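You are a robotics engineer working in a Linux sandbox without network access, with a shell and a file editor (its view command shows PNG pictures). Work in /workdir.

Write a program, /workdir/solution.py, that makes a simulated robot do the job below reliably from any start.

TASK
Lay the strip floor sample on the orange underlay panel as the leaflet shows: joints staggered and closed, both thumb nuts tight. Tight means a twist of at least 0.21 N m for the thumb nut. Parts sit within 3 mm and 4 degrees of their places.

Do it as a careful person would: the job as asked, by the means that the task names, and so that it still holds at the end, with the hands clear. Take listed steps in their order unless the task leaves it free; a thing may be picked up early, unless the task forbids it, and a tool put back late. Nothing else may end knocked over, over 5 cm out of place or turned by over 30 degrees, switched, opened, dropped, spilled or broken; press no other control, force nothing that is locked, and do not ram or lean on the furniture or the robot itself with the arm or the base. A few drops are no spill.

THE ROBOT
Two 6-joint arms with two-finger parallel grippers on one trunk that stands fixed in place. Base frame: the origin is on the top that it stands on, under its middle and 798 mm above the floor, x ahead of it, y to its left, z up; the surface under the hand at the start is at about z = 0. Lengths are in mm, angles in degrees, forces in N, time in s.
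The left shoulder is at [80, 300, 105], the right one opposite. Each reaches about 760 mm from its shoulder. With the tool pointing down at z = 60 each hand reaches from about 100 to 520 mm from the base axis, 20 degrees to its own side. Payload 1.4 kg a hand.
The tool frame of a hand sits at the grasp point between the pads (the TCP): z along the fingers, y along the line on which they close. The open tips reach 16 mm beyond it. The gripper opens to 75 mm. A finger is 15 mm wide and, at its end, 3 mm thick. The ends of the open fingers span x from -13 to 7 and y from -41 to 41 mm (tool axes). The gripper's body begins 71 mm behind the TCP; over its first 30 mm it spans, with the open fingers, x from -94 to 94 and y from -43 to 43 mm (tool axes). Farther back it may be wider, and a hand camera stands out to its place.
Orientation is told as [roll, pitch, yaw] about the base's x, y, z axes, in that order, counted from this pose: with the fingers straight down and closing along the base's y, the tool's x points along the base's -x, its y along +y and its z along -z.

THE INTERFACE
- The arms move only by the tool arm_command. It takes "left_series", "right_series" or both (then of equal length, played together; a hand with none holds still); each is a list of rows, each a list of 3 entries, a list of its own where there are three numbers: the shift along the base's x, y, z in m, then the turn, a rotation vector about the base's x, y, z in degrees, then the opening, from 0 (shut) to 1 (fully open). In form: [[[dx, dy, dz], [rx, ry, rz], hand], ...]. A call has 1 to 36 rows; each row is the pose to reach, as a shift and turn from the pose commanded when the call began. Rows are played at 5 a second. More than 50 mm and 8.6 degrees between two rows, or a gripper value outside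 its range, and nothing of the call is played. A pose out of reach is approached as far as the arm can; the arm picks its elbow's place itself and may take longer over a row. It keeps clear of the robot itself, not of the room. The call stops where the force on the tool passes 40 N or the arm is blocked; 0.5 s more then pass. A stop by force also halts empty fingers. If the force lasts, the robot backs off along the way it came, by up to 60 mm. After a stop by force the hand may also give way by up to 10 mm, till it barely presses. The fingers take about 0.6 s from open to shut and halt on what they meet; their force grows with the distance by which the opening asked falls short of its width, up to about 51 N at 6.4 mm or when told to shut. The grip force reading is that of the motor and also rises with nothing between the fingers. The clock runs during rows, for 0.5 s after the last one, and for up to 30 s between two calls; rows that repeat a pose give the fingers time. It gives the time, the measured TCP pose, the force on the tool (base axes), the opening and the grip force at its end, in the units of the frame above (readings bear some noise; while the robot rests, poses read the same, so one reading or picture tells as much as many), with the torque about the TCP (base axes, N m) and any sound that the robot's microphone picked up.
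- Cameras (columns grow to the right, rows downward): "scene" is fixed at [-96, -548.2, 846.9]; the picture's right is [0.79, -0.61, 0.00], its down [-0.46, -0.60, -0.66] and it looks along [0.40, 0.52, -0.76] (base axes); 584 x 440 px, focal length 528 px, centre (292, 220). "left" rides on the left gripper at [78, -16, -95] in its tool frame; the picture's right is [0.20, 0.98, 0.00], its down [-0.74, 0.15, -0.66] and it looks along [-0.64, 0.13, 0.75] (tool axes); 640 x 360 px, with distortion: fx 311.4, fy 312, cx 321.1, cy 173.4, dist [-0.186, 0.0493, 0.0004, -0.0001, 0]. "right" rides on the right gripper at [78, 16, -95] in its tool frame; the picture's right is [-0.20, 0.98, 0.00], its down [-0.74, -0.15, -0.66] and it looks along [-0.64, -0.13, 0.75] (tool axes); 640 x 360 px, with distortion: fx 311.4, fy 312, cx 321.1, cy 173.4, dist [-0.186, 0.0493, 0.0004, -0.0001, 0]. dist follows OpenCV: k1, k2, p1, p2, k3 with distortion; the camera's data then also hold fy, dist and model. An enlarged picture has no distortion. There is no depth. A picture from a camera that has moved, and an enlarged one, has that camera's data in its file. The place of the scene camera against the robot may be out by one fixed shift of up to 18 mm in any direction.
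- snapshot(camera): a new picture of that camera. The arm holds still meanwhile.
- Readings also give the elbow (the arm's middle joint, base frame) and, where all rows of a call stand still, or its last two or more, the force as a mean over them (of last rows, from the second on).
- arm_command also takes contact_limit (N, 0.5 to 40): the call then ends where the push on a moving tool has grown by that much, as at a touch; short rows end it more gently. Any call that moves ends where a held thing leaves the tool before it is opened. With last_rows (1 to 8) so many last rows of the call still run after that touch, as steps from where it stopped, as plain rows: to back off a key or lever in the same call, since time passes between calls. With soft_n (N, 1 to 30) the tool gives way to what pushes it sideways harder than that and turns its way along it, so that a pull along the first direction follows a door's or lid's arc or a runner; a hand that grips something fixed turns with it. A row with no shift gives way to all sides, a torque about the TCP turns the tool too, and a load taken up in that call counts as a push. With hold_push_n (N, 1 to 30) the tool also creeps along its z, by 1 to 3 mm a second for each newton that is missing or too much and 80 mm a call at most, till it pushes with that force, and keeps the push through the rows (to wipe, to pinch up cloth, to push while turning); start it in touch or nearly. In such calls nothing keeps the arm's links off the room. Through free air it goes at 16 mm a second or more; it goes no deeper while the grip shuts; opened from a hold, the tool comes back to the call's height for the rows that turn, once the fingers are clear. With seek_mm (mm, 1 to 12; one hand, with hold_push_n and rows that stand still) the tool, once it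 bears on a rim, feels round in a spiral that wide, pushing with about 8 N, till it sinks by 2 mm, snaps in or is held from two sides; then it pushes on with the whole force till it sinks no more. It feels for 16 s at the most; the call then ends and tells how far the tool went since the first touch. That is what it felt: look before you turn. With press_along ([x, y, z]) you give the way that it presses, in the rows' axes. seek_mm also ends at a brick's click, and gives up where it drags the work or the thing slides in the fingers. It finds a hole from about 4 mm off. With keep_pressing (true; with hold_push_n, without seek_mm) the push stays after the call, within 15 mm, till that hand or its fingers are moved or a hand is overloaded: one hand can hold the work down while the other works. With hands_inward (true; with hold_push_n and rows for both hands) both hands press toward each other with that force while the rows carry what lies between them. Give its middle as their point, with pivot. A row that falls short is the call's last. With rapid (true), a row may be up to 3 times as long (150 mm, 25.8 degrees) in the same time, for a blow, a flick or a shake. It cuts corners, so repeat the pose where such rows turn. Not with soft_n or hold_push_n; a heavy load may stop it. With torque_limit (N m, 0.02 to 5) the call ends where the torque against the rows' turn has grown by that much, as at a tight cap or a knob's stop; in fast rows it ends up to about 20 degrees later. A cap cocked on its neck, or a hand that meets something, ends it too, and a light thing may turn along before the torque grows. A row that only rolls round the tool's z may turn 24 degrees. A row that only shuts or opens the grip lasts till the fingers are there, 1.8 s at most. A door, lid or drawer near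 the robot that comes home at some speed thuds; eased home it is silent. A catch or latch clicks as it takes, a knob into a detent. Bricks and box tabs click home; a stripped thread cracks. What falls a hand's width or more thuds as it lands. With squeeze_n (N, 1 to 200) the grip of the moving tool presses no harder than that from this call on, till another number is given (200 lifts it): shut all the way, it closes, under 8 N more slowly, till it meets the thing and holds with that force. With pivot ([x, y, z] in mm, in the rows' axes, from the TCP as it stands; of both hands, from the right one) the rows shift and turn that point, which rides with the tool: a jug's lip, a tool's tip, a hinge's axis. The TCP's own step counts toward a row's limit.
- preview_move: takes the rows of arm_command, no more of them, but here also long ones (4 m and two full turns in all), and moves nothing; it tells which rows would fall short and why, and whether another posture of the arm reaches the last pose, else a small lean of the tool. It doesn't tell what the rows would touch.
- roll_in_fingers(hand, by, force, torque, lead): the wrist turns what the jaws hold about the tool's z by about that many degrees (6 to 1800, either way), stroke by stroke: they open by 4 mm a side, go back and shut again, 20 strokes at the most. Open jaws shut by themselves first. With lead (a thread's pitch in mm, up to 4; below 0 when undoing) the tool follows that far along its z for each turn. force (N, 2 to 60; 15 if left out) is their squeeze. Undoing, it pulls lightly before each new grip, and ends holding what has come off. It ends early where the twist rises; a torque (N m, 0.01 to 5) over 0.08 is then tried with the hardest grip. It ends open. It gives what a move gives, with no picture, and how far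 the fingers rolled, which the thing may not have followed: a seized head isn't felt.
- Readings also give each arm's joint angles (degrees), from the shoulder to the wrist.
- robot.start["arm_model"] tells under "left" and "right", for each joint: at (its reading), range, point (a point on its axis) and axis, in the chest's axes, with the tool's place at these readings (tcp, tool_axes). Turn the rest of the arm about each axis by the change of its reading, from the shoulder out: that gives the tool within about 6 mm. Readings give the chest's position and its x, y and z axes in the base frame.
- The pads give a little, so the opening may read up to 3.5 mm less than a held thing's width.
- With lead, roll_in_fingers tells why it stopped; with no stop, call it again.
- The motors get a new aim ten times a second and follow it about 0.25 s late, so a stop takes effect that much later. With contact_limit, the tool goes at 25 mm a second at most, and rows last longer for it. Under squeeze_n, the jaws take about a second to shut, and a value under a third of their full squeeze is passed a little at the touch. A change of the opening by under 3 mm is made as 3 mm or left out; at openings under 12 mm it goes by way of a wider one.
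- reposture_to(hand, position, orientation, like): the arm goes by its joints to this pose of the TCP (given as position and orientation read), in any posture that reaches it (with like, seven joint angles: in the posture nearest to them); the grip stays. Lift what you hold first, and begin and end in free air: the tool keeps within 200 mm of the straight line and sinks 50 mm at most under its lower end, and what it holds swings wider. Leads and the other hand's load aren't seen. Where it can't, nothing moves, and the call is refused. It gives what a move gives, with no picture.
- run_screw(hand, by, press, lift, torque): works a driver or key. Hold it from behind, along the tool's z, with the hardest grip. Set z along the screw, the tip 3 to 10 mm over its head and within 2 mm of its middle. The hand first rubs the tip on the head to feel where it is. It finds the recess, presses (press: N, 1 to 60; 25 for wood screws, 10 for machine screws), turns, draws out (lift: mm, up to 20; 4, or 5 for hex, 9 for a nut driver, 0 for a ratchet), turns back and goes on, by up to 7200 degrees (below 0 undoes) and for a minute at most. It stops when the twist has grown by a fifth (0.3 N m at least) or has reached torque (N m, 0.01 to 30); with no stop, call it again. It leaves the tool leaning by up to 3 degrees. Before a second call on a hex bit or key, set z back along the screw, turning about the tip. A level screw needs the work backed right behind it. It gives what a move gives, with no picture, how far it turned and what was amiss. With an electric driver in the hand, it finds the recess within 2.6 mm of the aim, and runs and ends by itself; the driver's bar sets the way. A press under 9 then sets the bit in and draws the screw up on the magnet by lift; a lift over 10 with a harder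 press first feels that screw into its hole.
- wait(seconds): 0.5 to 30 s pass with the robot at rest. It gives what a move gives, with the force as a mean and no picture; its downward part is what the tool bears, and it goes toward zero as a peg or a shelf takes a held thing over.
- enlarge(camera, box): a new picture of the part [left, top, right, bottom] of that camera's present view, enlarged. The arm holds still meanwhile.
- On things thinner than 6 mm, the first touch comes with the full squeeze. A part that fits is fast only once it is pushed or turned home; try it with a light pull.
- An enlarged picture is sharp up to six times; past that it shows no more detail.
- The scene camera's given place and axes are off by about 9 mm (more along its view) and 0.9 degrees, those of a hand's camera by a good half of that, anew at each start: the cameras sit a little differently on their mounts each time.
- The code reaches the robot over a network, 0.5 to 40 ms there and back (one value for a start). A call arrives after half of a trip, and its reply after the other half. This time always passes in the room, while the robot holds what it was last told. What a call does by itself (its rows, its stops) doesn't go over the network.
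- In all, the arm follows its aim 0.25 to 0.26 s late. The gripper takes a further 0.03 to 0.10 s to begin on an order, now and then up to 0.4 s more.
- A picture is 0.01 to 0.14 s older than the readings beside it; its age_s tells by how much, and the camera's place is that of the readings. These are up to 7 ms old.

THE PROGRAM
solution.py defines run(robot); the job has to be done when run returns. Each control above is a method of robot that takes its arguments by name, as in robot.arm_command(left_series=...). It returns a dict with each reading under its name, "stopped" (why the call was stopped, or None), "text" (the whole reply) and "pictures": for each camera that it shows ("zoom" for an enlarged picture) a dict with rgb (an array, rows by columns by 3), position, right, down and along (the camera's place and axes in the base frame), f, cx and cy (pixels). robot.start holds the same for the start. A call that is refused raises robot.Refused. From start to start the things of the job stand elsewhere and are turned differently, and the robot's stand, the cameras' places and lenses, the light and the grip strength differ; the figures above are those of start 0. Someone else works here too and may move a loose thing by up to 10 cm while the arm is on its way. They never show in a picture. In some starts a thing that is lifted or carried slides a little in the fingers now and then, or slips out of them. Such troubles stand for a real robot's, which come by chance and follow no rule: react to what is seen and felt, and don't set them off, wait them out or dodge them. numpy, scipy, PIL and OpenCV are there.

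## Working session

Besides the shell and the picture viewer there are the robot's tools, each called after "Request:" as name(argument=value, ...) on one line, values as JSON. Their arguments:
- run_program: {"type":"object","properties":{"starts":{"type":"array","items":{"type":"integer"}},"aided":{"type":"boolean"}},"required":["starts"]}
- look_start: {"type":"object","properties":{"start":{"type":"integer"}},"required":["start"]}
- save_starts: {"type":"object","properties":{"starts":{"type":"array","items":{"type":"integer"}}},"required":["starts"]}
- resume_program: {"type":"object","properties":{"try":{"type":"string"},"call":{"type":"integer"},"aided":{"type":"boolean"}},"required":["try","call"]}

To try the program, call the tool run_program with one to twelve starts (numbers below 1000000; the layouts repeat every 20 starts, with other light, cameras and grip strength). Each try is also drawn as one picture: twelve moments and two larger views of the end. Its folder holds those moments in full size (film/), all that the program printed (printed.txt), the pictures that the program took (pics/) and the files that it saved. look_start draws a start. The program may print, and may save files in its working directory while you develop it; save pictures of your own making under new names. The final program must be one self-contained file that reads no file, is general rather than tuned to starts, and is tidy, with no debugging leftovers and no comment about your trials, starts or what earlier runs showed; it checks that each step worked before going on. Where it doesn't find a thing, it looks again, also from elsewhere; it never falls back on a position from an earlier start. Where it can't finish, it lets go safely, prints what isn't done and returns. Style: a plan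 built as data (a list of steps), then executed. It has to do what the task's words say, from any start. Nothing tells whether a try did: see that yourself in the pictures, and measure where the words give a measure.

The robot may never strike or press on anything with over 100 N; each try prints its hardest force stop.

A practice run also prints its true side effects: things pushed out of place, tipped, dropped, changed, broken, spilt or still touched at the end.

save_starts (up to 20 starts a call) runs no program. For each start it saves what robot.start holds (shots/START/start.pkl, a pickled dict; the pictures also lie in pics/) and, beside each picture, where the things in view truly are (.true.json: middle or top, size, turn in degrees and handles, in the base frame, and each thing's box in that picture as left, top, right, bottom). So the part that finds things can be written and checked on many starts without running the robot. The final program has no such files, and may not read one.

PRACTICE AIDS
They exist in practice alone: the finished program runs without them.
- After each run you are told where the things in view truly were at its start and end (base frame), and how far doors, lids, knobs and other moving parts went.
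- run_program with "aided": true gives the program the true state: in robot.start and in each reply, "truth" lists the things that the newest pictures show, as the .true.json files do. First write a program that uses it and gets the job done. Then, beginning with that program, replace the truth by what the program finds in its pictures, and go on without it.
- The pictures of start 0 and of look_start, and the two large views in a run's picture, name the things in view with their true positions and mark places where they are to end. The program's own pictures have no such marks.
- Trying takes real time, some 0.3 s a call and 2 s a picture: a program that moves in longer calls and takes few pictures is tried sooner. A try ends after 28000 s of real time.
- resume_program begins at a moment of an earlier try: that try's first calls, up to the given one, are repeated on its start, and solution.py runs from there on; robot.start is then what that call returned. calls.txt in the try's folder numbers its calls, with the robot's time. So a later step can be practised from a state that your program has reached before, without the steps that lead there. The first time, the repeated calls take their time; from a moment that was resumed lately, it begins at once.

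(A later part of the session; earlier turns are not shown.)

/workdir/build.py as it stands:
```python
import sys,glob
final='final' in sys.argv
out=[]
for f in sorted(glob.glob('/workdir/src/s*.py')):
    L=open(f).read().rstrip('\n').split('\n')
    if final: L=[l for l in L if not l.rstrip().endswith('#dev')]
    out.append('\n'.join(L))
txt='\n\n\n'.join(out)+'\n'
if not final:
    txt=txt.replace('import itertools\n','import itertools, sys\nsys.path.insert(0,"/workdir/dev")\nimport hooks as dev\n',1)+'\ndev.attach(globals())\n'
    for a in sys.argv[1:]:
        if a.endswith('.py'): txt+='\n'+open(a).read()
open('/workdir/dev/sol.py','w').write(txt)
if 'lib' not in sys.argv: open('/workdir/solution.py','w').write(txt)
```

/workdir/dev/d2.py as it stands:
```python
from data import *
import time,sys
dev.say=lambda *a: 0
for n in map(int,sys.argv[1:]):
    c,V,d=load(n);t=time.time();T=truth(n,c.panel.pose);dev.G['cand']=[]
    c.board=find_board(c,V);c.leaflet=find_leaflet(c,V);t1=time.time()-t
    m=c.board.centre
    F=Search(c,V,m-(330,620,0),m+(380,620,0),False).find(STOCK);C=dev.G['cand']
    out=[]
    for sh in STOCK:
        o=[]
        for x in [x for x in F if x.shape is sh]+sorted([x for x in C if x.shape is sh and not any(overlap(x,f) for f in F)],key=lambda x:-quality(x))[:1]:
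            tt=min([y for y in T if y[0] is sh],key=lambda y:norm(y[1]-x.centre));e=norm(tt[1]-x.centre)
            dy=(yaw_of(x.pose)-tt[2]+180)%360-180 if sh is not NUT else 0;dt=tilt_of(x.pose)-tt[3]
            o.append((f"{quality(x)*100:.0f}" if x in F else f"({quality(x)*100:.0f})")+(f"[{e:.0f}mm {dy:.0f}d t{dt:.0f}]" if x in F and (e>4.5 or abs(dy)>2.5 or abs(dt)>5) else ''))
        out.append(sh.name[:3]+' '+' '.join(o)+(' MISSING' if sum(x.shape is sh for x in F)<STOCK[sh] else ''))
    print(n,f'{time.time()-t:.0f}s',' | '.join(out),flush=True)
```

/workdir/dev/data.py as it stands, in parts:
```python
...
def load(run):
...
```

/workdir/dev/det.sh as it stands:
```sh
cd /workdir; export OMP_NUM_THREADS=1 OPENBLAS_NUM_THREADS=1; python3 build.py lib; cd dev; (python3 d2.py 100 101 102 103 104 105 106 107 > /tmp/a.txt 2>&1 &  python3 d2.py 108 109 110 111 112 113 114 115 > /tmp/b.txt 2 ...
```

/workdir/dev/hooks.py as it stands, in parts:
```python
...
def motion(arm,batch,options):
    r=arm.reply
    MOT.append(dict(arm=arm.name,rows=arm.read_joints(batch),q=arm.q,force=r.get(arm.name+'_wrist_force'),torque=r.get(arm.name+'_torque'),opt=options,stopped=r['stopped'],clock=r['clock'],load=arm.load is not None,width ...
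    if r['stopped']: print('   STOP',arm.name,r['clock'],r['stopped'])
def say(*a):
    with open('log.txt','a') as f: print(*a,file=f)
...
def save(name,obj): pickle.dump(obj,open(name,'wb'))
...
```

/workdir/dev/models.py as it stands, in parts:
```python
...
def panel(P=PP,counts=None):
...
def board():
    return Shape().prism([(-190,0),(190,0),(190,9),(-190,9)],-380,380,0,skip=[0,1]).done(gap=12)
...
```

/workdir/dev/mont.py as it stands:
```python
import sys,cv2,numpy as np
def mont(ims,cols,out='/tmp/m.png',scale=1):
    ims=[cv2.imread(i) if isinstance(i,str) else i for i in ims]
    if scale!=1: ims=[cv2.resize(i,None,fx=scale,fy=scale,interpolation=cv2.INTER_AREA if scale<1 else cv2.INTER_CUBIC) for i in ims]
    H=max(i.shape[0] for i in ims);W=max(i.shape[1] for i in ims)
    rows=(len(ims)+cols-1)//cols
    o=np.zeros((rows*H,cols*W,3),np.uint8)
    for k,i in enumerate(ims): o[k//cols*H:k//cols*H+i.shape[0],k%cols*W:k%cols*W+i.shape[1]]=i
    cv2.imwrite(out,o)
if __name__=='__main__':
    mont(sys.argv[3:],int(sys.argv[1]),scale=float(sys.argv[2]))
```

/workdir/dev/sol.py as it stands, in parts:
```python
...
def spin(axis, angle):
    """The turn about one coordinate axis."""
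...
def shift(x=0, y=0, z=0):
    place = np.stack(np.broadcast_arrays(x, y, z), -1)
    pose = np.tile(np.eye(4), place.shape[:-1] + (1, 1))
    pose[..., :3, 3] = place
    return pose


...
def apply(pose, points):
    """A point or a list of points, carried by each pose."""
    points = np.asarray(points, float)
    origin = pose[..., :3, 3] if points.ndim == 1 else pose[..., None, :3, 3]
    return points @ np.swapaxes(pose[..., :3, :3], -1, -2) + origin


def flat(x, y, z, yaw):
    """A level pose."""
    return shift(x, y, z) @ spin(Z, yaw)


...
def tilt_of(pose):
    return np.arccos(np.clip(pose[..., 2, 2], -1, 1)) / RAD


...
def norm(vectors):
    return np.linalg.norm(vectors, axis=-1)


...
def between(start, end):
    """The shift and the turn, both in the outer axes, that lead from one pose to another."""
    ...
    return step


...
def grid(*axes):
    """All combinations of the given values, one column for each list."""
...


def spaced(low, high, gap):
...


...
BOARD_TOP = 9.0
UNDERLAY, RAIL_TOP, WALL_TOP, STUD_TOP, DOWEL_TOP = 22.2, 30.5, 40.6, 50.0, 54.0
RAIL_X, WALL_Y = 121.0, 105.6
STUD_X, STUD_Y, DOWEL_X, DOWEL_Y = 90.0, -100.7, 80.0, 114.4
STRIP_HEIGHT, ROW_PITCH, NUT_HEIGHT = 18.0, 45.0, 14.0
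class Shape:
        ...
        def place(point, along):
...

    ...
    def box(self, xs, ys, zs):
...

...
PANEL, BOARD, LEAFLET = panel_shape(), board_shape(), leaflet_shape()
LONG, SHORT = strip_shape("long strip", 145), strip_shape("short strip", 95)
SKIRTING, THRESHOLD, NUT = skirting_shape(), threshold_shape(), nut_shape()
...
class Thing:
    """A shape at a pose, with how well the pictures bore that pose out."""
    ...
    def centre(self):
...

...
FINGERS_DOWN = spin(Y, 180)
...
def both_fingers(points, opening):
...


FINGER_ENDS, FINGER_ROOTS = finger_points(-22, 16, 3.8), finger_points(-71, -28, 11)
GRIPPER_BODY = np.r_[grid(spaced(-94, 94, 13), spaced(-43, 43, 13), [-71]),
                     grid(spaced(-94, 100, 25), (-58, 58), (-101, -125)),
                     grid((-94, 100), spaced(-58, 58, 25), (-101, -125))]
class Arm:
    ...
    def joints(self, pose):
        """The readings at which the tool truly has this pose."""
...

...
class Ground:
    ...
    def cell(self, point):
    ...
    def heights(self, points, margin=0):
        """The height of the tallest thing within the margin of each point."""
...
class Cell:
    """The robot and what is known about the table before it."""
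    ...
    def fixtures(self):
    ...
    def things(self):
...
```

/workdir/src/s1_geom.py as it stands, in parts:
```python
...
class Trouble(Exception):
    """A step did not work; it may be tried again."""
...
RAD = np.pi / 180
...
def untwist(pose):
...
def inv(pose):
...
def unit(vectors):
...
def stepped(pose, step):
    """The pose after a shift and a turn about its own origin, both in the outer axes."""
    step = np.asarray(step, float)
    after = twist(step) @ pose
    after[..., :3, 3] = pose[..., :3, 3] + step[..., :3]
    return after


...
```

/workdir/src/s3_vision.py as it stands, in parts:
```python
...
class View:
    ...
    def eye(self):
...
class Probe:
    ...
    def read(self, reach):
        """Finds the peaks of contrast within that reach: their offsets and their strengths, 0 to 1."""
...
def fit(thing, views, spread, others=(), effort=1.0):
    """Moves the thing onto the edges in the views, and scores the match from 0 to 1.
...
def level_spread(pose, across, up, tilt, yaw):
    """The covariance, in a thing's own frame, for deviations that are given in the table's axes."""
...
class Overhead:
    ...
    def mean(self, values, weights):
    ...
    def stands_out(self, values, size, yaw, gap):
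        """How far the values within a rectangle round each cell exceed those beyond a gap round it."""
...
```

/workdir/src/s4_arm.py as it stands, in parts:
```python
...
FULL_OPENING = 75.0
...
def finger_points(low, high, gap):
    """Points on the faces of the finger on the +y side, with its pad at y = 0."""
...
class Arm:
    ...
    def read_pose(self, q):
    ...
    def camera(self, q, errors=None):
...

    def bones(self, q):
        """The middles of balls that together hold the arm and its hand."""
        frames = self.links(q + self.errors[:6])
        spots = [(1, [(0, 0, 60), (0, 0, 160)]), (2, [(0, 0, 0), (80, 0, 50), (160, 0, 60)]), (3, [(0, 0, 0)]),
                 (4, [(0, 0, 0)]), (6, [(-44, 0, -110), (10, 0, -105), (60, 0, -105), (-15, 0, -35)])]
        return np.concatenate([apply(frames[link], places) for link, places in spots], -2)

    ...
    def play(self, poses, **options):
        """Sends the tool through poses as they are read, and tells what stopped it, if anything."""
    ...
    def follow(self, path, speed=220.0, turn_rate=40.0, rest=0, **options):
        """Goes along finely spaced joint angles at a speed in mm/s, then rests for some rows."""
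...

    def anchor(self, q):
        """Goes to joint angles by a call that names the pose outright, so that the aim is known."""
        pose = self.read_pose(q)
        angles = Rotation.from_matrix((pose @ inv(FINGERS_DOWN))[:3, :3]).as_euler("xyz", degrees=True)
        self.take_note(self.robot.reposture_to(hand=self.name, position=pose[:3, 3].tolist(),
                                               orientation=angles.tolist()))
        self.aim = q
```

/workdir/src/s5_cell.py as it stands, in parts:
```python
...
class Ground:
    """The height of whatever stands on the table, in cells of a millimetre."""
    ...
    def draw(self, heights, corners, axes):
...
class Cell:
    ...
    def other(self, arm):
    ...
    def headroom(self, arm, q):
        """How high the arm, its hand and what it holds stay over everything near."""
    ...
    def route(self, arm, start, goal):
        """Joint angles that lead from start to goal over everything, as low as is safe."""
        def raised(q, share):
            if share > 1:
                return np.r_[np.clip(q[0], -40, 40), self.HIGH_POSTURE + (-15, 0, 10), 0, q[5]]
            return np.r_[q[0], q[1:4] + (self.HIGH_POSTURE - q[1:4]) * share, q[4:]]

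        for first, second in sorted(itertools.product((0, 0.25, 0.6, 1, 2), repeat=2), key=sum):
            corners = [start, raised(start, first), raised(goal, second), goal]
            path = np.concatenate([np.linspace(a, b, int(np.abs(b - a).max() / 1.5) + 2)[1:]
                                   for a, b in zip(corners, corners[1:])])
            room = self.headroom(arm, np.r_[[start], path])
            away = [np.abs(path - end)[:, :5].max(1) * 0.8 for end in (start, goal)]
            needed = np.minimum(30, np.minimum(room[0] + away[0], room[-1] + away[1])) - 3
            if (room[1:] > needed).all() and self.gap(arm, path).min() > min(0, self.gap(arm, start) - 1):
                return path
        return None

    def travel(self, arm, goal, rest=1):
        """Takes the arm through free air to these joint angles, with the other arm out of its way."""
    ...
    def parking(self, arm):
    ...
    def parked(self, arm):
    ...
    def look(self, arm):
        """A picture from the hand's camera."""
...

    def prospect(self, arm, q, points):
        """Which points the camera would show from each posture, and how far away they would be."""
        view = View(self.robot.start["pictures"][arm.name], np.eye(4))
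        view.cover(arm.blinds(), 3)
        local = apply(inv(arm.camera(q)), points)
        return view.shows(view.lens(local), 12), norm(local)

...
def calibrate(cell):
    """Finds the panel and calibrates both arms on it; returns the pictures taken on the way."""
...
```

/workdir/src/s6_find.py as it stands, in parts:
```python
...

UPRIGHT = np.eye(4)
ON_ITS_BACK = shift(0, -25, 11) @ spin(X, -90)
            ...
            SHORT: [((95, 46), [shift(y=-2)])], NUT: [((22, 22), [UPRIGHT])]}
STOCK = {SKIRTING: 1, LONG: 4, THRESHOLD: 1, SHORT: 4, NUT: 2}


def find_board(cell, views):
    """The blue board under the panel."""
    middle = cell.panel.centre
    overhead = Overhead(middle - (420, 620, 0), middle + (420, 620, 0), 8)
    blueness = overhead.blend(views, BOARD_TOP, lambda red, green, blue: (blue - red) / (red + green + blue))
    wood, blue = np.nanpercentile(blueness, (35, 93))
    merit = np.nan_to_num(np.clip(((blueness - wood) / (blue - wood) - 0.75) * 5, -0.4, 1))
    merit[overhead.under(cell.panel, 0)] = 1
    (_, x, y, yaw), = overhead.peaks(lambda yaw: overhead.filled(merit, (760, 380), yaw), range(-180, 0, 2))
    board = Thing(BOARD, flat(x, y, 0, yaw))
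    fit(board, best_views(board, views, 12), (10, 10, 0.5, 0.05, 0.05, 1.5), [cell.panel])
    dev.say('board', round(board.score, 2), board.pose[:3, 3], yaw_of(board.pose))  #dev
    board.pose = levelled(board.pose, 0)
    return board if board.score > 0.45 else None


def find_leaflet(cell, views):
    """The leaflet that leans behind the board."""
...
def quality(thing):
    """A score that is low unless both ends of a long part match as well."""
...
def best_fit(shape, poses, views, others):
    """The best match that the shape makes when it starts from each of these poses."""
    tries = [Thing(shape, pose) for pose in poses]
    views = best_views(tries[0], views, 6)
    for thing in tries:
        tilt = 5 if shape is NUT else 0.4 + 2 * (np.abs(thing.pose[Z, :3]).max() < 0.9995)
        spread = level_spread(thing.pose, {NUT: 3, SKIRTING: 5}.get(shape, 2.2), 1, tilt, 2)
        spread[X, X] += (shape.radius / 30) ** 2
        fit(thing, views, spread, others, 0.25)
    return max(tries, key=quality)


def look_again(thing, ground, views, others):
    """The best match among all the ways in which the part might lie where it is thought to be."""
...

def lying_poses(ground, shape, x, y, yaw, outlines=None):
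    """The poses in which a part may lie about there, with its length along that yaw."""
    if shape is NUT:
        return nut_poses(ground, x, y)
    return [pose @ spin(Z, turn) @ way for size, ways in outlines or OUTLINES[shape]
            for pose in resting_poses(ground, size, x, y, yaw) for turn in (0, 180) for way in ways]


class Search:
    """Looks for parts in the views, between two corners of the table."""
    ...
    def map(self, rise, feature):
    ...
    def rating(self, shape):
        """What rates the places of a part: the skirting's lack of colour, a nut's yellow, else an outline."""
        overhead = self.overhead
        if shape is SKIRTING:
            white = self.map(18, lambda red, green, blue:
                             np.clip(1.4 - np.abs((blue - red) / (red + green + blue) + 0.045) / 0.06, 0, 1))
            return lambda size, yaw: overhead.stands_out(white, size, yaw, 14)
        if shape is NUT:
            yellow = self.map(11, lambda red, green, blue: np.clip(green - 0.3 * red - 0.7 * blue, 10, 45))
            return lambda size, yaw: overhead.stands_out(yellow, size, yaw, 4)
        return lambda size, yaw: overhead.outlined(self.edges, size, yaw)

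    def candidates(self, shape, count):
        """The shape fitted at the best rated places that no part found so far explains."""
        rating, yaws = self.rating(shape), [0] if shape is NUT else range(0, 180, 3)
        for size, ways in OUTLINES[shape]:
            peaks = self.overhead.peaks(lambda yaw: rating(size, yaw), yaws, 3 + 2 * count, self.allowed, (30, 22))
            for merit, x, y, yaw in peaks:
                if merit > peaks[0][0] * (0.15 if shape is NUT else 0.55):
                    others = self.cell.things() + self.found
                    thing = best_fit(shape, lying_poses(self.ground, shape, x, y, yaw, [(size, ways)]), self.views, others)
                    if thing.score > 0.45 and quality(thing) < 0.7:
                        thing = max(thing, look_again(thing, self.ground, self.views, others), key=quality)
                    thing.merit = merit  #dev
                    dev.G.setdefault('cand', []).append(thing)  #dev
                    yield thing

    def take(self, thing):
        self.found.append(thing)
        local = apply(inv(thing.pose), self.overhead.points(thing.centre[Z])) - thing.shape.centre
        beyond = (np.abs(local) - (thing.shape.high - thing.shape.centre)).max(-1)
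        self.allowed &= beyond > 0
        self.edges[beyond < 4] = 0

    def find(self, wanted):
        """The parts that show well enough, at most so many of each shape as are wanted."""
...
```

```bash
cd /workdir; python3 - <<'E'
p='src/s6_find.py';s=open(p).read()
a=s.index('UPRIGHT = np');b=s.index('def find_board')
s=s[:a]+'''STOCK = {SKIRTING: 1, LONG: 4, THRESHOLD: 1, SHORT: 4, NUT: 2}
# The rectangle that each part shows from above, and the ways in which it may lie on a footprint.
OUTLINES = {SKIRTING: (240, 34), THRESHOLD: (240, 47), LONG: (145, 46), SHORT: (95, 46), NUT: (22, 22)}
WAYS = {SKIRTING: [((240, 22), np.eye(4)), ((240, 50), shift(0, -25, 11) @ spin(X, -90)),
                   ((240, 38), shift(0, 22, 11) @ spin(X, 90))],
        THRESHOLD: [((240, 44), shift(y=2))], LONG: [((145, 45), shift(y=-2))], SHORT: [((95, 45), shift(y=-2))]}


'''+s[b:]
s=s.replace("def lying_poses(ground, shape, x, y, yaw, outlines=None):","def lying_poses(ground, shape, x, y, yaw):")
s=s.replace('''    return [pose @ spin(Z, turn) @ way for size, ways in outlines or OUTLINES[shape]
            for pose in resting_poses(ground, size, x, y, yaw) for turn in (0, 180) for way in ways]''','''    return [pose @ spin(Z, turn) @ way for size, way in WAYS[shape]
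            for pose in resting_poses(ground, size, x, y, yaw) for turn in (0, 180)]''')
s=s.replace("lambda size, yaw: overhead.stands_out(white, size, yaw, 14)","lambda yaw: overhead.stands_out(white, size, yaw, 10)").replace("lambda size, yaw:","lambda yaw:")
s=s.replace('''        overhead = self.overhead
        if shape''','''        overhead, size = self.overhead, OUTLINES[shape]
        if shape''')
a=s.index("        rating, yaws = self.rating(shape)");b=s.index("    def take(")
s=s[:a]+'''        yaws, others = [0] if shape is NUT else range(0, 180, 3), self.cell.things() + self.found
        peaks = self.overhead.peaks(self.rating(shape), yaws, 3 + 2 * count, self.allowed, (30, 22))
        for merit, x, y, yaw in peaks:
            if merit > peaks[0][0] * (0.15 if shape is NUT else 0.55):
                thing = best_fit(shape, lying_poses(self.ground, shape, x, y, yaw), self.views, others)
                if thing.score > 0.42 and quality(thing) < 0.7:
                    thing = max(thing, look_again(thing, self.ground, self.views, others), key=quality)
                thing.merit = merit  #dev
                dev.G.setdefault('cand', []).append(thing)  #dev
                yield thing

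'''+s[b:]
s=s.replace("{NUT: 3, SKIRTING: 5}","{NUT: 3, SKIRTING: 6}")
open(p,'w').write(s)
E
bash dev/det.sh
```

```text
100 17s ski 78 | lon 78 77 75 73 (38) | thr 65[12mm 180d t7] (46) | sho 79 74 73 71 | thu 81 72 (37)
101 16s ski 76 (54) | lon 76 73 71 70 | thr 72 (47) | sho 74 74 74 66 (39) | thu 83 80 (42)
102 15s ski (42) MISSING | lon 78 77 71 71 | thr 72 | sho 82 81 79 73 | thu 77 68 (47)
103 17s ski 67 (49) | lon 81 79 73 71[6mm -180d t0] | thr 75 (43) | sho 82 77 77 74 | thu 78 70 (39)
104 16s ski 78 (52) | lon 82 80 76 68 | thr 75 (47) | sho 80 77 72 71 | thu 78 64 (41)
105 15s ski 82 (50) | lon 87 85 84 73 | thr 78 (28) | sho 81 78 74 70 | thu 82 78 (49)
106 15s ski 74 (38) | lon 81 78 75 72 (40) | thr 79 | sho 77 72 69 67 | thu 78 76[7mm 0d t3] (48)
107 18s ski (47) MISSING | lon 84 80 78 77 | thr 60[12mm -180d t-0] (44) | sho 78 77 73 70 | thu 68 67 (39)
108 15s ski 76 (39) | lon 80 79 79 74 | thr 76 (30) | sho 86 80 77 77[3mm -180d t1] | thu 80 72 (50)
109 17s ski 78 (44) | lon 85 85 83 72 | thr 87 (47) | sho 75 73 72 70[6mm 179d t1] | thu 84 75 (39)
110 17s ski 73 (50) | lon 84 75 74 73 | thr 86 | sho 84 80 80 80 | thu 88 82 (45)
111 17s ski 71 (39) | lon 77 74 72 71 (34) | thr 67[3mm -1d t5] (34) | sho 75 72 70 68 | thu 74 65 (41)
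112 15s ski (46) MISSING | lon 83 78 69 69 | thr 71 (45) | sho 73 73 73 71[5mm 1d t1] | thu 75[6mm 0d t-0] 64 (36)
113 15s ski (41) MISSING | lon 81 77 76 71[5mm 179d t0] | thr 80 | sho 79 78 72 72 | thu 79 68[5mm 0d t-0] (42)
114 15s ski 79 (54) | lon 81 80 78 78 | thr 77 | sho 79 79 77 74 | thu 81 72 (45)
115 17s ski (42) MISSING | lon 83 74 72 65 | thr 62 (44) | sho 82 73 72 70 | thu 80 70 (37)
```

```bash
cd /workdir; python3 - <<'E'
p='src/s6_find.py';s=open(p).read()
s=s.replace('''            white = self.map(18, lambda red, green, blue:
                             np.clip(1.4 - np.abs((blue - red) / (red + green + blue) + 0.045) / 0.06, 0, 1))''','''            white = self.map(24, lambda red, green, blue:
                             green * np.clip(1.4 - np.abs((blue - red) / (red + green + blue) + 0.045) / 0.06, 0, 1))''')
s=s.replace('''                thing = best_fit(shape, lying_poses(self.ground, shape, x, y, yaw), self.views, others)
''','''                spots = apply(flat(x, y, 0, yaw), grid([0], (-9, 0, 9) if shape is SKIRTING else [0], [0]))
                poses = [pose for spot in spots for pose in lying_poses(self.ground, shape, *spot[:2], yaw)]
                thing = best_fit(shape, poses, self.views, others)
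''')
s=s.replace("{NUT: 3, SKIRTING: 6}","{NUT: 3, SKIRTING: 3.5}")
s=s.replace("if merit > peaks[0][0] * (0.15 if shape is NUT else 0.55):","if merit > peaks[0][0] * {NUT: 0.15, SKIRTING: 0.8}.get(shape, 0.55):")
open(p,'w').write(s)
E
bash dev/det.sh | cut -d'|' -f1,3
```

```text
100 18s ski 79 | thr 65[12mm 180d t7] (46) 
101 17s ski 76 | thr 72 (47) 
102 19s ski 71 | thr 72 
103 19s ski 68 | thr 75 (43) 
104 19s ski 78 | thr 75 (47) 
105 18s ski 82 | thr 78 (28) 
106 20s ski 74 | thr 79 
107 20s ski 74 (37) | thr 60[12mm -180d t-0] (44) 
108 17s ski 76 | thr 76 (30) 
109 15s ski 78 | thr 87 (47) 
110 20s ski 75 | thr 86 
111 19s ski 71 | thr 67[3mm -1d t5] (34) 
112 20s ski 70 (39) | thr 71 (45) 
113 19s ski 59 | thr 80 
114 16s ski 80 | thr 77 
115 20s ski 75 (36) | thr 62 (44) 
```

```bash
cd /workdir; export OMP_NUM_THREADS=1 OPENBLAS_NUM_THREADS=1; sed -i 's/(-9, 0, 9) if shape is SKIRTING else \[0\]/(-9, 0, 9) if shape in (SKIRTING, THRESHOLD) else [0]/' src/s6_find.py
cat > src/s7_grips.py <<'E'
# ---------------------------------------------------------------- choosing grips

Grip = collections.namedtuple("Grip", "arm pose width cost rough")
Move = collections.namedtuple("Move", "cost part grip start end staged")


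class Grips:
    """The ways to take a shape across its y axis: tool poses in its frame, with their costs.

    A rough grip meets the faces at a slant, and only serves to bring a part nearer.
    """

    def __init__(self, shape, width, offsets, depths, pitches=range(-36, 37, 6), frame=np.eye(4)):
        turns = [0] if shape is NUT else (0, 180)
        turn, offset, depth, pitch, lean = grid(turns, offsets, depths, pitches, (0, -7, 7, -14, 14, -21, 21)).T
        poses = spin(X, lean) @ spin(Z, turn) @ spin(Y, pitch) @ FINGERS_DOWN @ shift(-1, 0, -10)
        lowest = apply(poses, both_fingers(FINGER_ENDS, width + 10))[..., Z].min(-1)
        poses = frame @ shift(offset, 0, depth - lowest) @ poses
        cost = (2 * offset / shape.high[X]) ** 2 + (pitch / 25) ** 2 + np.abs(depth - depths[0]) / 5 + np.abs(lean) / 3
        body = apply(poses, GRIPPER_BODY)
        clear = ~((body > shape.low - 6) & (body < shape.high + 6)).all(-1).any(-1)
        self.width, self.poses, self.cost, self.rough = width, poses[clear], cost[clear], lean[clear] != 0


GRIPS = {LONG: Grips(LONG, 50, range(-50, 51, 10), (2.5, 5.5)), SHORT: Grips(SHORT, 50, range(-30, 31, 10), (2.5, 5.5)),
         THRESHOLD: Grips(THRESHOLD, 49, range(-60, 61, 15), (5, 7.5)),
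         SKIRTING: Grips(SKIRTING, 22, range(-75, 76, 15), (18, 9, 26)),
         NUT: Grips(NUT, 29.5, [0], (3.5, 6), range(-48, 49, 6))}
OPEN_TO_TAKE, OPEN_TO_LEAVE, STRAIGHT_RISE = 13.0, 4.0, 20.0


def reach_cost(arm, tools, rise=STRAIGHT_RISE):
    """What it costs in joint leeway to be at each tool pose and a little above it."""
    leeway = np.minimum(arm.leeway(arm.joints(tools)), arm.leeway(arm.joints(shift(z=rise) @ tools)))
    return np.where(leeway > 1, 10 / np.maximum(leeway, 1), np.inf)


def room_cost(ground, tools, openings):
    """What it costs in clearance to have the hand at each tool pose, with each of the openings."""
    ends = apply(tools, np.concatenate([both_fingers(FINGER_ENDS, opening) for opening in openings]))
    roots, body = apply(tools, both_fingers(FINGER_ROOTS, max(openings))), apply(tools, GRIPPER_BODY)
    bulk = np.minimum(ground.room(roots, 5) + 3, ground.room(body, 10))
    cost = 0.8 * (ground.room(ends, 3) < 1) + 0.5 * (ground.room(ends, 5) < 1) + 12 / np.maximum(bulk, 1)
    return np.where((ground.room(ends, 1) > 1.2) & (bulk > 6), cost, np.inf)


def turned_copies(shape, pose):
    """The poses that are all the same for the part."""
    return pose @ spin(Z, np.arange(0, 360, 15.0)) if shape is NUT else pose[None]


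def hold_costs(arm, ground, poses, grips, extra, chosen, rise=STRAIGHT_RISE):
    """For each of the chosen grips the cost of the best among the part's poses, and that pose."""
    tools = poses[:, None] @ grips.poses[chosen]
    cost = reach_cost(arm, tools, rise)
    near = np.isfinite(cost)
    if near.any():
        cost[near] += room_cost(ground, tools[near], (grips.width, grips.width + extra))
    return cost.min(0), poses[cost.argmin(0)]


def staging_poses(cell, part):
    """Level places where the part can be put down for a new grip."""
    ground, shape = cell.ground(without=part), part.shape
    x, y, yaw = grid(spaced(170, 500, 30), spaced(-480, 480, 30), range(0, 360, 360 if shape is NUT else 20)).T
    reach = shape.high + (4, 4, 0)
    spots = apply(flat(x, y, 0, yaw), grid(spaced(-reach[X], reach[X], 15), spaced(-reach[Y], reach[Y], 15), [0]))
    floor = ground.heights(spots).min(-1)
    levels = np.array([0, BOARD_TOP, BOARD_TOP + UNDERLAY, BOARD_TOP + UNDERLAY + STRIP_HEIGHT])
    free = (ground.heights(spots, 10).max(-1) < floor + 1.5) & (np.abs(floor[:, None] - levels).min(-1) < 1.5)
    return flat(x, y, floor, yaw)[free]


class Planner:
    """Finds the cheapest way to bring a part to its goal: in one move, or by way of a new grip."""

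    def __init__(self, cell, part, goal):
        self.cell, self.part, self.grips = cell, part, GRIPS[part.shape]
        self.ground = cell.ground(without=part)
        everything, exact = np.arange(len(self.grips.cost)), np.flatnonzero(~self.grips.rough)
        self.taking, self.laying = {}, {}
        for arm in cell.arms:
            cost, poses = hold_costs(arm, self.ground, turned_copies(part.shape, part.pose), self.grips,
                                     OPEN_TO_TAKE, everything)
            self.taking[arm] = cost + self.grips.cost, poses
            cost, poses = np.full(len(everything), np.inf), np.zeros((len(everything), 4, 4))
            cost[exact], poses[exact] = goal(arm, self.ground, self.grips, exact)
            self.laying[arm] = cost, poses

    def grip(self, arm, number):
        grips = self.grips
        return Grip(arm, grips.poses[number], grips.width, grips.cost[number], grips.rough[number])

    def direct(self):
        moves = []
        for arm in self.cell.arms:
            (taking, starts), (laying, ends) = self.taking[arm], self.laying[arm]
            best = np.argmin(taking + laying)
            moves.append(Move(taking[best] + laying[best], self.part, self.grip(arm, best), starts[best], ends[best], False))
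        return min(moves, key=lambda move: move.cost)

    def shortlist(self, costs):
        """The cheapest grip, and a few others that differ from it."""
        costs, chosen = costs.copy(), []
        while len(chosen) < 5 and np.isfinite(costs).any():
            chosen.append(int(costs.argmin()))
            difference = between(self.grips.poses[chosen[-1]], self.grips.poses)
            costs[norm(difference[:, 3:]) < 14] = np.inf
        return chosen

    def staged(self):
        """The first of two moves."""
        stages = staging_poses(self.cell, self.part)
        stages = np.stack([turned_copies(self.part.shape, pose)[::2] for pose in stages])
        sides = []
        for ends, extra in ((self.taking, OPEN_TO_LEAVE), (self.laying, OPEN_TO_TAKE)):
            options = [(arm, number) for arm in self.cell.arms for number in self.shortlist(
                ends[arm][0] + (ends is self.laying) * self.grips.cost)]
            if not options:
                return Move(np.inf, self.part, None, None, None, True)
            costs = np.array([reach_cost(arm, stages @ self.grips.poses[number], 40) + ends[arm][0][number]
                              + (ends is self.laying) * self.grips.cost[number] for arm, number in options])
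            sides.append((options, costs, extra))
        moves = []
        total = sum(np.minimum(costs.min((0, 2)), 99) for _, costs, _ in sides) + stages[:, 0, Z, 3] / 40
        total += norm(stages[:, 0, :2, 3] - self.cell.panel.centre[:2]) / 400
        for stage in np.argsort(total)[:25]:
            picks = []
            for options, costs, extra in sides:
                option, turn = np.unravel_index(costs[:, stage].argmin(), costs[:, stage].shape)
                arm, number = options[option]
                tool = stages[stage, turn] @ self.grips.poses[number]
                room = room_cost(self.ground, tool, (self.grips.width, self.grips.width + OPEN_TO_TAKE))
                picks.append((arm, number, stages[stage, turn], room + costs[option, stage, turn] * 0))
            (arm, number, end, first), second = picks[0], picks[1][3]
            moves.append(Move(8 + total[stage] + first + min(second, 50), self.part, self.grip(arm, number),
                              self.taking[arm][1][number], end, True))
        return min(moves, key=lambda move: move.cost)
E
python3 build.py lib
cat > dev/cache.py <<'E'
from data import *
import sys
dev.say=lambda *a: 0
for n in map(int,sys.argv[1:]):
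    c,V,d=load(n);c.board=find_board(c,V);c.leaflet=find_leaflet(c,V);m=c.board.centre
    F=Search(c,V,m-(330,620,0),m+(380,620,0),False).find(STOCK)
    pickle.dump(dict(start={k:v for k,v in d['start'].items()},errors=d['errors'],things=[(t.shape.name,t.pose) for t in c.fixtures()+F]),open(f'/workdir/dev/cell{n%20}.pkl','wb'))
    print(n,len(F),end='; ')
E
cat >> dev/data.py <<'E'
def cached(n):
    d=pickle.load(open(f'/workdir/dev/cell{n%20}.pkl','rb'))
    class R: start=d['start']
    c=Cell(R);S={s.name:s for s in (PANEL,BOARD,LEAFLET,*STOCK)};T=[Thing(S[a],p) for a,p in d['things']]
    c.panel,c.board,c.leaflet=T[:3];c.parts=T[3:]
    for a,e in zip(c.arms,d['errors']): a.errors=e
    return c
E
cd dev; (python3 cache.py 100 101 102 103 104 105 106 107 &  python3 cache.py 108 109 110 111 112 113 114 115; wait)
cat > p1.py <<'E'
from data import *
import sys,time
SL=[]
for row,(a,b) in enumerate([(LONG,SHORT),(SHORT,LONG)]*2):
    y=WALL_Y-25-45*row
    SL+=[(a,shift(-120+a.high[0],y,UNDERLAY),14),(b,shift(120-b.high[0],y,UNDERLAY),14)]
SL+=[(SKIRTING,shift(0,DOWEL_Y-3,WALL_TOP),0),(THRESHOLD,shift(0,STUD_Y,UNDERLAY),0),(NUT,shift(-90,STUD_Y,40.2),0),(NUT,shift(90,STUD_Y,40.2),0)]
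for n in map(int,sys.argv[1:]):
    c=cached(n);out=[];t=time.time()
    for sh,slot,gap in SL:
        up={THRESHOLD:15,NUT:10}.get(sh,0)
        def goal(arm,ground,grips,ch): return hold_costs(arm,ground,turned_copies(sh,c.panel.pose@shift(0,-gap,up)@slot),grips,OPEN_TO_LEAVE,ch,{NUT:8}.get(sh,STRAIGHT_RISE))
        P=[Planner(c,p,goal) for p in c.parts if p.shape is sh]
        m=min([p.direct() for p in P],key=lambda m:m.cost)
        if m.cost>12: m=min([m]+[p.staged() for p in P],key=lambda m:m.cost)
        s=sh.name[:3]+f'{m.cost:.0f}'
        if m.grip is None: s+='!'+''.join('t' if np.isfinite(P[0].taking[a][0]).any() else '-' for a in c.arms)+''.join('l' if np.isfinite(P[0].laying[a][0]).any() else '-' for a in c.arms)
        else: s+=m.grip.arm.name[0].upper()+('s' if m.staged else '')+('r' if m.grip.rough else '')+f'/{180-tilt_of(m.grip.pose):.0f}'
        out.append(s);c.parts.remove(m.part);c.laid.append(Thing(sh,c.panel.pose@slot))
    print(n,f'{time.time()-t:.0f}s',*out,flush=True)
E
echo; (python3 p1.py 0 1 2 3 4 5 6 7 > /tmp/a.txt 2>&1 &  python3 p1.py 8 9 10 11 12 13 14 15 > /tmp/b.txt 2>&1; wait); cat /tmp/a.txt /tmp/b.txt
```

```text
100 12; 101 12; 102 12; 103 12; 104 12; 105 12; 106 12; 107 12; 108 12; 109 12; 110 12; 111 12; 112 12; 113 12; 114 12; 115 12; 
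0 6s lon2L/6 sho2R/12 sho3L/18 lon3L/12 lon2L/6 sho3R/6 sho6R/6 lon3L/6 ski2L/24 thr2R/12 thu2R/18 thuinfL/48
1 6s lon2R/12 sho2R/0 sho3R/24 lon5R/18 lon4L/12 sho3R/6 sho3R/18 lon7L/24 ski4L/36 thr1R/6 thu1R/6 thu2L/24
/workdir/dev/sol.py:1478: RuntimeWarning: invalid value encountered in scalar multiply
  picks.append((arm, number, stages[stage, turn], room + costs[option, stage, turn] * 0))
2 6s lon3R/18 sho2R/6 sho4R/6 lon4R/0 lon4L/18 sho3R/6 sho7R/6 lon6L/24 ski20Ls/6 thr3R/6 thu2L/12 thu3R/30
3 7s lon2L/6 sho2R/12 sho3R/0 lon3L/6 lon3L/6 sho4R/12 sho4R/0 lon4L/6 ski12Ls/6 thr2R/12 thu2L/18 thu3R/30
4 6s lon3R/24 sho2R/6 sho4R/24 lon3L/12 lon3L/12 sho5R/6 sho15Rs/24 lon6L/30 ski13Ls/6 thr3R/30 thu2L/18 thu4R/42
5 7s lon2R/6 sho2R/0 sho3R/6 lon3R/12 lon3L/12 sho3R/0 sho4R/12 lon4L/18 ski4L/36 thr7R/6 thu2R/18 thu6L/48
6 6s lon3R/18 sho2R/6 sho3R/12 lon3R/12 lon3L/18 sho3R/0 sho14Rs/18 lon13Ls/12 ski14Ls/6 thr3R/0 thu2L/18 thu16Rsr/25
7 8s lon4L/18 sho2R/12 sho3R/18 lon5L/18 lon3L/6 sho2R/6 sho16Rs/6 lon13Ls/0 ski4L/36 thr2R/24 thu1R/12 thu2L/18
8 6s lon3R/6 sho2R/0 sho2R/6 lon3R/12 lon4L/18 sho4R/6 sho17Rsr/14 lon5L/24 ski13Ls/6 thr3R/6 thu2L/18 thuinfL/48
9 6s lon2L/18 sho2R/6 sho8R/36 lon4L/24 lon3L/12 sho4R/6 sho14Rs/6 lon14Ls/0 skiinfL/36 thr1R/6 thu1R/12 thu3L/36
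/workdir/dev/sol.py:1478: RuntimeWarning: invalid value encountered in scalar multiply
  picks.append((arm, number, stages[stage, turn], room + costs[option, stage, turn] * 0))
10 7s lon2L/12 sho2R/6 sho3R/18 lon3L/12 lon3L/6 sho2R/6 sho4L/6 lon3L/12 ski3L/24 thr13Rs/18 thu1R/12 thu19Lsr/37
11 7s lon2L/6 sho2R/18 sho3L/24 lon3L/12 lon2L/6 sho3R/12 sho3R/18 lon3L/6 ski3L/24 thr12Rs/6 thu2R/24 thu4L/36
12 7s lon2L/12 sho2L/6 sho4R/12 lon3L/12 lon10L/18 sho14Rs/0 sho19Rs/12 lon18Lsr/7 ski12Ls/6 thr15Rs/0 thu5L/42 thu7R/48
13 7s lon2L/6 sho2L/0 sho3L/24 lon3L/0 lon3L/6 sho4R/24 sho15Rs/30 lon3L/0 ski3L/6 thr2L/6 thu2L/24 thuinfL/48
14 6s lon3L/24 sho2R/12 sho4R/18 lon4L/24 lon4L/12 sho3R/0 sho4R/18 lon4L/18 skiinfL/36 thr13Rs/24 thu2R/18 thu3L/36
15 5s lon3L/12 sho3R/18 sho5R/24 lon4R/18 lon15Ls/12 sho14Rs/18 shoinfL/36 lon16Ls/18 ski4L/36 thr14Rs/12 thu1L/0 thu5R/36
```

```bash
cd /workdir; python3 - <<'E'
p='src/s4_arm.py';s=open(p).read()
s=s.replace('''    def bones(self, q):''','''    def raised(self, q, height):
        """Joint angles that lift the tool by that much, leaning it as little as its reach allows."""
        pose, lean = self.tool(q), np.array([0, 3, 6, 10, 15, 20, 27, 35, -5, -10, -20])
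        axis = (np.sin(q[0] * RAD), -np.cos(q[0] * RAD), 0)
        options = self.joints(stepped(pose, np.c_[np.tile((0, 0, height), (len(lean), 1)), lean[:, None] * axis]))
        usable = self.leeway(options) > min(3, self.leeway(q) - 0.5)
        return options[usable.argmax()] if usable.any() else q

    def bones(self, q):''')
s=s.replace('''    def anchor(self, q):''','''    def glide(self, goal, speed=70.0, rest=1, exact=True, **options):
        """Takes the tool straight to a true pose; if exact, the aim stays as far ahead of the arm as it is."""
        step = between(self.pose, goal)
        shares = np.linspace(0, 1, int(max(norm(step[:3]) / 3, norm(step[3:]) / 2)) + 2)
        path = self.joints(stepped(self.pose, shares[:, None] * step))
        if self.leeway(path[1:]).min() < min(-1, self.leeway(self.q) - 1):
            raise Trouble("out of the %s arm's reach" % self.name)
        return self.follow(path[1:] + exact * (self.aim - path[0]), speed, rest=rest, **options)

    def settle(self, goal, tolerance=0.4, speed=70.0):
        """Glides to a true pose and makes up for the joints' friction; returns the distance left."""
        for _ in range(5):
            self.glide(goal, speed)
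            miss = between(self.pose, goal)
            dev.say('   settle', self.name, miss, self.aim - self.q)  #dev
            if norm(miss * (1, 1, 1, 1.5, 1.5, 1.5)) < tolerance * 1.5 or norm(miss[:3]) > 7:
                break
        return norm(miss[:3])

    def jaws(self, opening, **options):
        self.opening = min(opening, FULL_OPENING)
        self.play(self.read_pose(np.tile(self.aim, (2, 1))), **options)

    def anchor(self, q):''')
open(p,'w').write(s)

p='src/s5_cell.py';s=open(p).read()
a=s.index("        def raised(q, share):");b=s.index("            path = np.concatenate([np.linspace(a, b")
s=s[:a]+'''        def stairs(q):
            high = np.r_[q[0], self.HIGH_POSTURE, q[4:]]
            return ([q] + [arm.raised(q, height) for height in (25, 55, 95)]
                    + [high, np.r_[np.clip(q[0], -40, 40), self.HIGH_POSTURE + (-15, 0, 10), 0, q[5]]])

        up, down = stairs(start), stairs(goal)
        for first, second in sorted(itertools.product(range(6), repeat=2), key=lambda pair: norm(pair)):
            corners = up[:min(first, 2)] + [up[first], down[second]] + down[:min(second, 2)][::-1]
'''+s[b:]
s=s.replace('''    def prospect(self''','''    def viewpoint(self, arm, points, near, distance, unlike=()):
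        """A safe posture not far from another in which the camera shows the points steeply, or None."""
        q = arm.raised(near, 60) + self.random.normal(size=(3000, 6)) * (9, 14, 14, 16, 16, 30)
        q = q[arm.leeway(q) > 3]
        shown, distances = self.prospect(arm, q, points)
        ray = arm.camera(q)[:, :3, 3] - points.mean(0)
        cost = (12 * (1 - shown.mean(1)) + (np.log(norm(ray) / distance) * 4) ** 2
                + 8 * np.maximum(0.88 - unit(ray)[:, Z], 0) + np.abs(q - near).max(1) / 60)
        for view in unlike:
            cost += 2 * np.maximum(1 - norm(unit(ray) - unit(view.eye - points.mean(0))) / 0.5, 0)
        best = q[np.argsort(cost)[:150]]
        safe = best[(self.headroom(arm, best) > 25) & (self.gap(arm, best, self.parking(self.other(arm))) > 10)]
        return safe[0] if len(safe) else None

    def prospect(self''')
open(p,'w').write(s)
p='src/s1_geom.py';s=open(p).read()
s=s.replace("after[..., :3, 3] = pose[..., :3, 3] + step[..., :3]","after[..., :3, 3] = pose[..., :3, 3] + step[..., :3]")
open(p,'w').write(s)

p='src/s7_grips.py';s=open(p).read()
s=s.replace("pitches=range(-36, 37, 6), frame=np.eye(4)):","slant, pitches=range(-36, 37, 6), frame=np.eye(4)):")
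s=s.replace("(0, -7, 7, -14, 14, -21, 21)).T","np.linspace(-slant, slant, 5)).T")
a=s.index("GRIPS = {");b=s.index("OPEN_TO_TAKE,")
s=s[:a]+'''GRIPS = {LONG: Grips(LONG, 50, range(-50, 51, 10), (2.5, 5.5), 10),
         SHORT: Grips(SHORT, 50, range(-30, 31, 10), (2.5, 5.5), 10),
         THRESHOLD: Grips(THRESHOLD, 49, range(-60, 61, 15), (5, 7.5), 6),
         SKIRTING: Grips(SKIRTING, 22, range(-75, 76, 15), (18, 9, 26), 14),
         NUT: Grips(NUT, 29.5, [0], (3.5, 6), 14, range(-66, 67, 6))}
'''+s[b:]
s=s.replace("room + costs[option, stage, turn] * 0))","room))")
s+='''

def pushing_poses(shape, side, along, depth):
    """Poses of the shut hand, in the part's frame, in which it just touches that side (-1 or 1) of it."""
    lean, pitch, turn = grid(range(-30, 31, 10), range(-30, 31, 10), range(0, 360, 15)).T
    poses = spin(X, lean) @ spin(Y, pitch) @ spin(Z, turn) @ FINGERS_DOWN
    points = apply(poses, both_fingers(finger_points(-8, 16, 1.5), 0))
    rise = depth - points[..., Z].min(-1)
    heights = points[..., Z] + rise[:, None]
    gaps = np.min([np.where((heights > box[:, Z].min()) & (heights < box[:, Z].max()),
                            side * points[..., Y] - (side * box[:, Y]).max(), np.inf) for box in shape.boxes], 0)
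    touching = np.exp(gaps.min(-1, keepdims=True) - gaps)
    middle = (points[..., X] * touching).sum(-1) / touching.sum(-1)
    return shift(along - middle, -side * gaps.min(-1), rise) @ poses


def plan_push(cell, part, frame, side, stroke, depth, back_off):
    """The arm and the pose from which it pushes the part by a stroke, on that side of its frame."""
    ground, best = cell.ground(without=part), (np.inf, None, None)
    for along in (0, -12, 12):
        touches = pushing_poses(part.shape, side, along, depth)
        starts, ends = (frame @ shift(y=side * y) @ touches for y in (back_off, -stroke))
        for arm in cell.arms:
            q = arm.joints(starts)
            cost = (reach_cost(arm, starts) + reach_cost(arm, ends) + np.abs(q - arm.q).max(1) / 30
                    + (1 + touches[:, Z, Z]) * 8 + 2 * cell.parked(arm) + abs(along) / 6)
            near = np.argsort(cost)[:60]
            cost = cost[near] + room_cost(ground, starts[near], [0]) + room_cost(ground, ends[near], [0])
            if cost.min() < best[0]:
                best = cost.min(), arm, touches[near[cost.argmin()]]
        if best[1]:
            return best[1:]
    raise Trouble("no way to push the %s" % part.shape.name)
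'''
open(p,'w').write(s)
E
cat > src/s8_skills.py <<'E'
# ---------------------------------------------------------------- skills

def outline_points(thing):
    low, high = thing.shape.low, thing.shape.high
    return apply(thing.pose, grid(spaced(low[X], high[X], 25), (low[Y], high[Y]), [high[Z]]))


def look_at(cell, arm, points, near, distance, unlike=()):
    q = cell.viewpoint(arm, points, near, distance, unlike)
    if q is None:
        raise Trouble("the %s camera can't get a view" % arm.name)
    cell.travel(arm, q, rest=2)
    return cell.look(arm)


def survey(cell):
    """Calibrates the arms and finds everything on the table."""
    views = calibrate(cell)
    cell.board = find_board(cell, views)
    cell.leaflet = find_leaflet(cell, views)
    middle = cell.board.centre
    cell.parts = Search(cell, views, middle - (330, 620, 0), middle + (380, 620, 0), False).find(STOCK)


def confirm(cell, part, views):
    """Refits a loose part to close views; tells whether it is where it was thought to be."""
    ground = Ground([cell.panel, cell.board] + cell.laid, bare=True)
    others = [thing for thing in cell.things() if thing is not part]
    found = look_again(part, ground, views, others)
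    same = best_fit(part.shape, [part.pose], views, others)
    found = max(found, same, key=quality)
    dev.note('confirm', cell, found, views, untwist(inv(part.pose) @ found.pose))  #dev
    if quality(found) > 0.55:
        part.pose = found.pose
    return quality(found) > 0.55


def take(cell, move):
    """Takes the part with the planned grip and lifts it."""
    part, grip, arm = move.part, move.grip, move.grip.arm
    turn = inv(part.pose) @ move.start
    above = shift(z=STRAIGHT_RISE + 4)
    arm.opening = grip.width + OPEN_TO_TAKE
    cell.travel(arm, arm.raised(arm.joints(shift(z=STRAIGHT_RISE) @ move.start @ grip.pose), 12), rest=2)
    view = cell.look(arm)
    before = part.pose
    fit(part, [view], level_spread(part.pose, 2, 0.8, 0.7, 1.2), cell.things())
    dev.note('last', cell, part, [view], untwist(inv(before) @ part.pose))  #dev
    if part.score < 0.5:
        part.pose = before
        raise Trouble("the %s isn't where it was" % part.shape.name)
    goal = part.pose @ turn @ grip.pose
    arm.settle(shift(z=STRAIGHT_RISE - 2) @ goal, 1.5)
    if arm.settle(goal, 0.7) > 3:
        raise Trouble("the fingers don't get down round the %s" % part.shape.name)
    arm.load = Thing(part.shape, inv(arm.pose) @ part.pose @ turn)
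    arm.jaws(0)
    dev.say('width', arm.width, arm.reply[arm.name + '_finger_force'])  #dev
    if not -4.5 < arm.width - grip.width < 4:
        arm.load = None
        raise Trouble("the %s isn't in the fingers" % part.shape.name)
    cell.parts.remove(part)
    arm.glide(shift(z=STRAIGHT_RISE) @ arm.pose, exact=False, rest=0)


def measure_load(cell, arm, view):
    """Finds how the part sits in the fingers."""
    held = Thing(arm.load.shape, arm.pose @ arm.load.pose)
    fit(held, [view], (2.5, 1, 1.5, 2, 2.5, 1.5), effort=1.5)
    dev.note('held', cell, held, [view], untwist(inv(arm.load.pose) @ inv(arm.pose) @ held.pose))  #dev
    arm.load = Thing(held.shape, inv(arm.pose) @ held.pose)
    return held


def sight_panel(cell, view, others=()):
    """The panel's pose as this view has it."""
    panel = fit(Thing(PANEL, cell.panel.pose), [view], (1.5, 1.5, 0.8, 0.25, 0.25, 0.4), cell.parts + cell.laid + list(others))
    dev.note('panel', cell, panel, [view], untwist(inv(cell.panel.pose) @ panel.pose))  #dev
    return panel.pose


def lay_strip(cell, shape, place, short_by):
    start = shift(y=-short_by) @ place

    def goal(arm, ground, grips, chosen):
        return hold_costs(arm, ground, (cell.panel.pose @ start)[None], grips, OPEN_TO_LEAVE, chosen)

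    move = min((Planner(cell, part, goal).direct() for part in cell.parts if part.shape is shape), key=lambda move: move.cost)
    arm = move.grip.arm
    arm.opening = FULL_OPENING
    view = look_at(cell, arm, outline_points(move.part), arm.joints(move.start @ move.grip.pose), 200)
    if not confirm(cell, move.part, [view]):
        raise Trouble("moved")
    move = Planner(cell, move.part, goal).direct()
    arm = move.grip.arm
    dev.say('move', shape.name, arm.name, round(move.cost, 1), untwist(move.grip.pose @ inv(FINGERS_DOWN)))  #dev
    take(cell, move)
    hover = shift(z=STRAIGHT_RISE) @ cell.panel.pose @ start @ inv(arm.load.pose)
    cell.travel(arm, arm.raised(arm.joints(hover), 10))
    arm.settle(hover, 1)
    view = cell.look(arm)
    held = measure_load(cell, arm, view)
    panel = sight_panel(cell, view, [held])
    second = abs(place[X, 3]) > 1 and len(cell.laid) % 2
    inward = -np.sign(place[X, 3])
    if second:
        arm.settle(panel @ shift(-inward * 3, 0, 20) @ start @ inv(arm.load.pose), 1)
        arm.settle(panel @ shift(-inward * 3, 0, 13) @ start @ inv(arm.load.pose), 1)
        arm.settle(panel @ shift(inward * 0.7, 0, 13) @ start @ inv(arm.load.pose), 0.5)
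        dx = inward * 0.7
    else:
        dx = inward * 1.5
        arm.settle(panel @ shift(dx, 0, 13) @ start @ inv(arm.load.pose), 0.5)
    arm.settle(panel @ shift(dx, 0, 0.3) @ start @ inv(arm.load.pose), 0.7)
    view = cell.look(arm)
    held = measure_load(cell, arm, view)
    panel = sight_panel(cell, view, [held])
    dev.say('down at', untwist(inv(panel @ start) @ held.pose))  #dev
    arm.jaws(move.grip.width + OPEN_TO_LEAVE)
    arm.load = None
    strip = Thing(shape, cell.panel.pose @ start)
    cell.laid.append(strip)
    arm.glide(shift(z=STRAIGHT_RISE + 3) @ arm.pose, exact=False, rest=0)
    arm, touch = plan_push(cell, strip, strip.pose, -1, short_by, 6, 6)
    arm.opening = 0
    ready = panel @ start @ shift(y=-6) @ touch
    cell.travel(arm, arm.joints(shift(z=STRAIGHT_RISE) @ ready))
    arm.settle(ready, 1)
    arm.glide(panel @ place @ shift(y=1) @ touch, 25)
    dev.say('pushed to', untwist(inv(panel @ place) @ arm.pose @ inv(touch)), arm.reply[arm.name + '_wrist_force'])  #dev
    arm.glide(panel @ place @ shift(y=1) @ touch, 25)
    dev.say('pushed to', untwist(inv(panel @ place) @ arm.pose @ inv(touch)), arm.reply[arm.name + '_wrist_force'])  #dev
    arm.glide(panel @ place @ shift(0, -6, 8) @ touch, exact=False, rest=0)
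    strip.pose = cell.panel.pose @ place
    arm.opening = FULL_OPENING
    view = look_at(cell, arm, np.r_[outline_points(strip), outline_points(cell.panel)], arm.q, 260)
    panel = sight_panel(cell, view)
    seen = fit(Thing(shape, panel @ place), [view], (2, 3, 0.5, 0.3, 0.3, 1), [Thing(PANEL, panel)] + cell.laid[:-1])
    dev.note('laid', cell, seen, [view], untwist(inv(panel @ place) @ seen.pose))  #dev
E
cat >> dev/hooks.py <<'E'
ROBOT=[None]
def note(tag,cell,thing,views,*more):
    N[0]+=1
    say(f'[{N[0]}] {tag} {thing.shape.name} s{thing.score:.2f} w{getattr(thing,"weakest",0):.2f} n{getattr(thing,"seen",0)}',*more,'t',max(a.reply['clock'] for a in cell.arms))
    cv2.imwrite(f'n{N[0]:03d}_{tag}.jpg',draw(views[-1],[thing],1.5,others=[t for t in cell.things() if t.shape is not thing.shape]),[1,85])
E
cat > dev/x_strips.py <<'E'
def run(robot):
    cell=Cell(robot)
    survey(cell)
    print(len(cell.parts))
    try:
      for row,(a,b) in enumerate([(LONG,SHORT),(SHORT,LONG)]):
        y=WALL_Y-25-45*row
        lay_strip(cell,a,shift(-120+a.high[0],y,UNDERLAY),14)
        lay_strip(cell,b,shift(120-b.high[0],y,UNDERLAY),14)
    finally:
        dev.save('mot.pkl',dev.MOT)
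E
python3 build.py dev/x_strips.py
```

```text
(no output)
```

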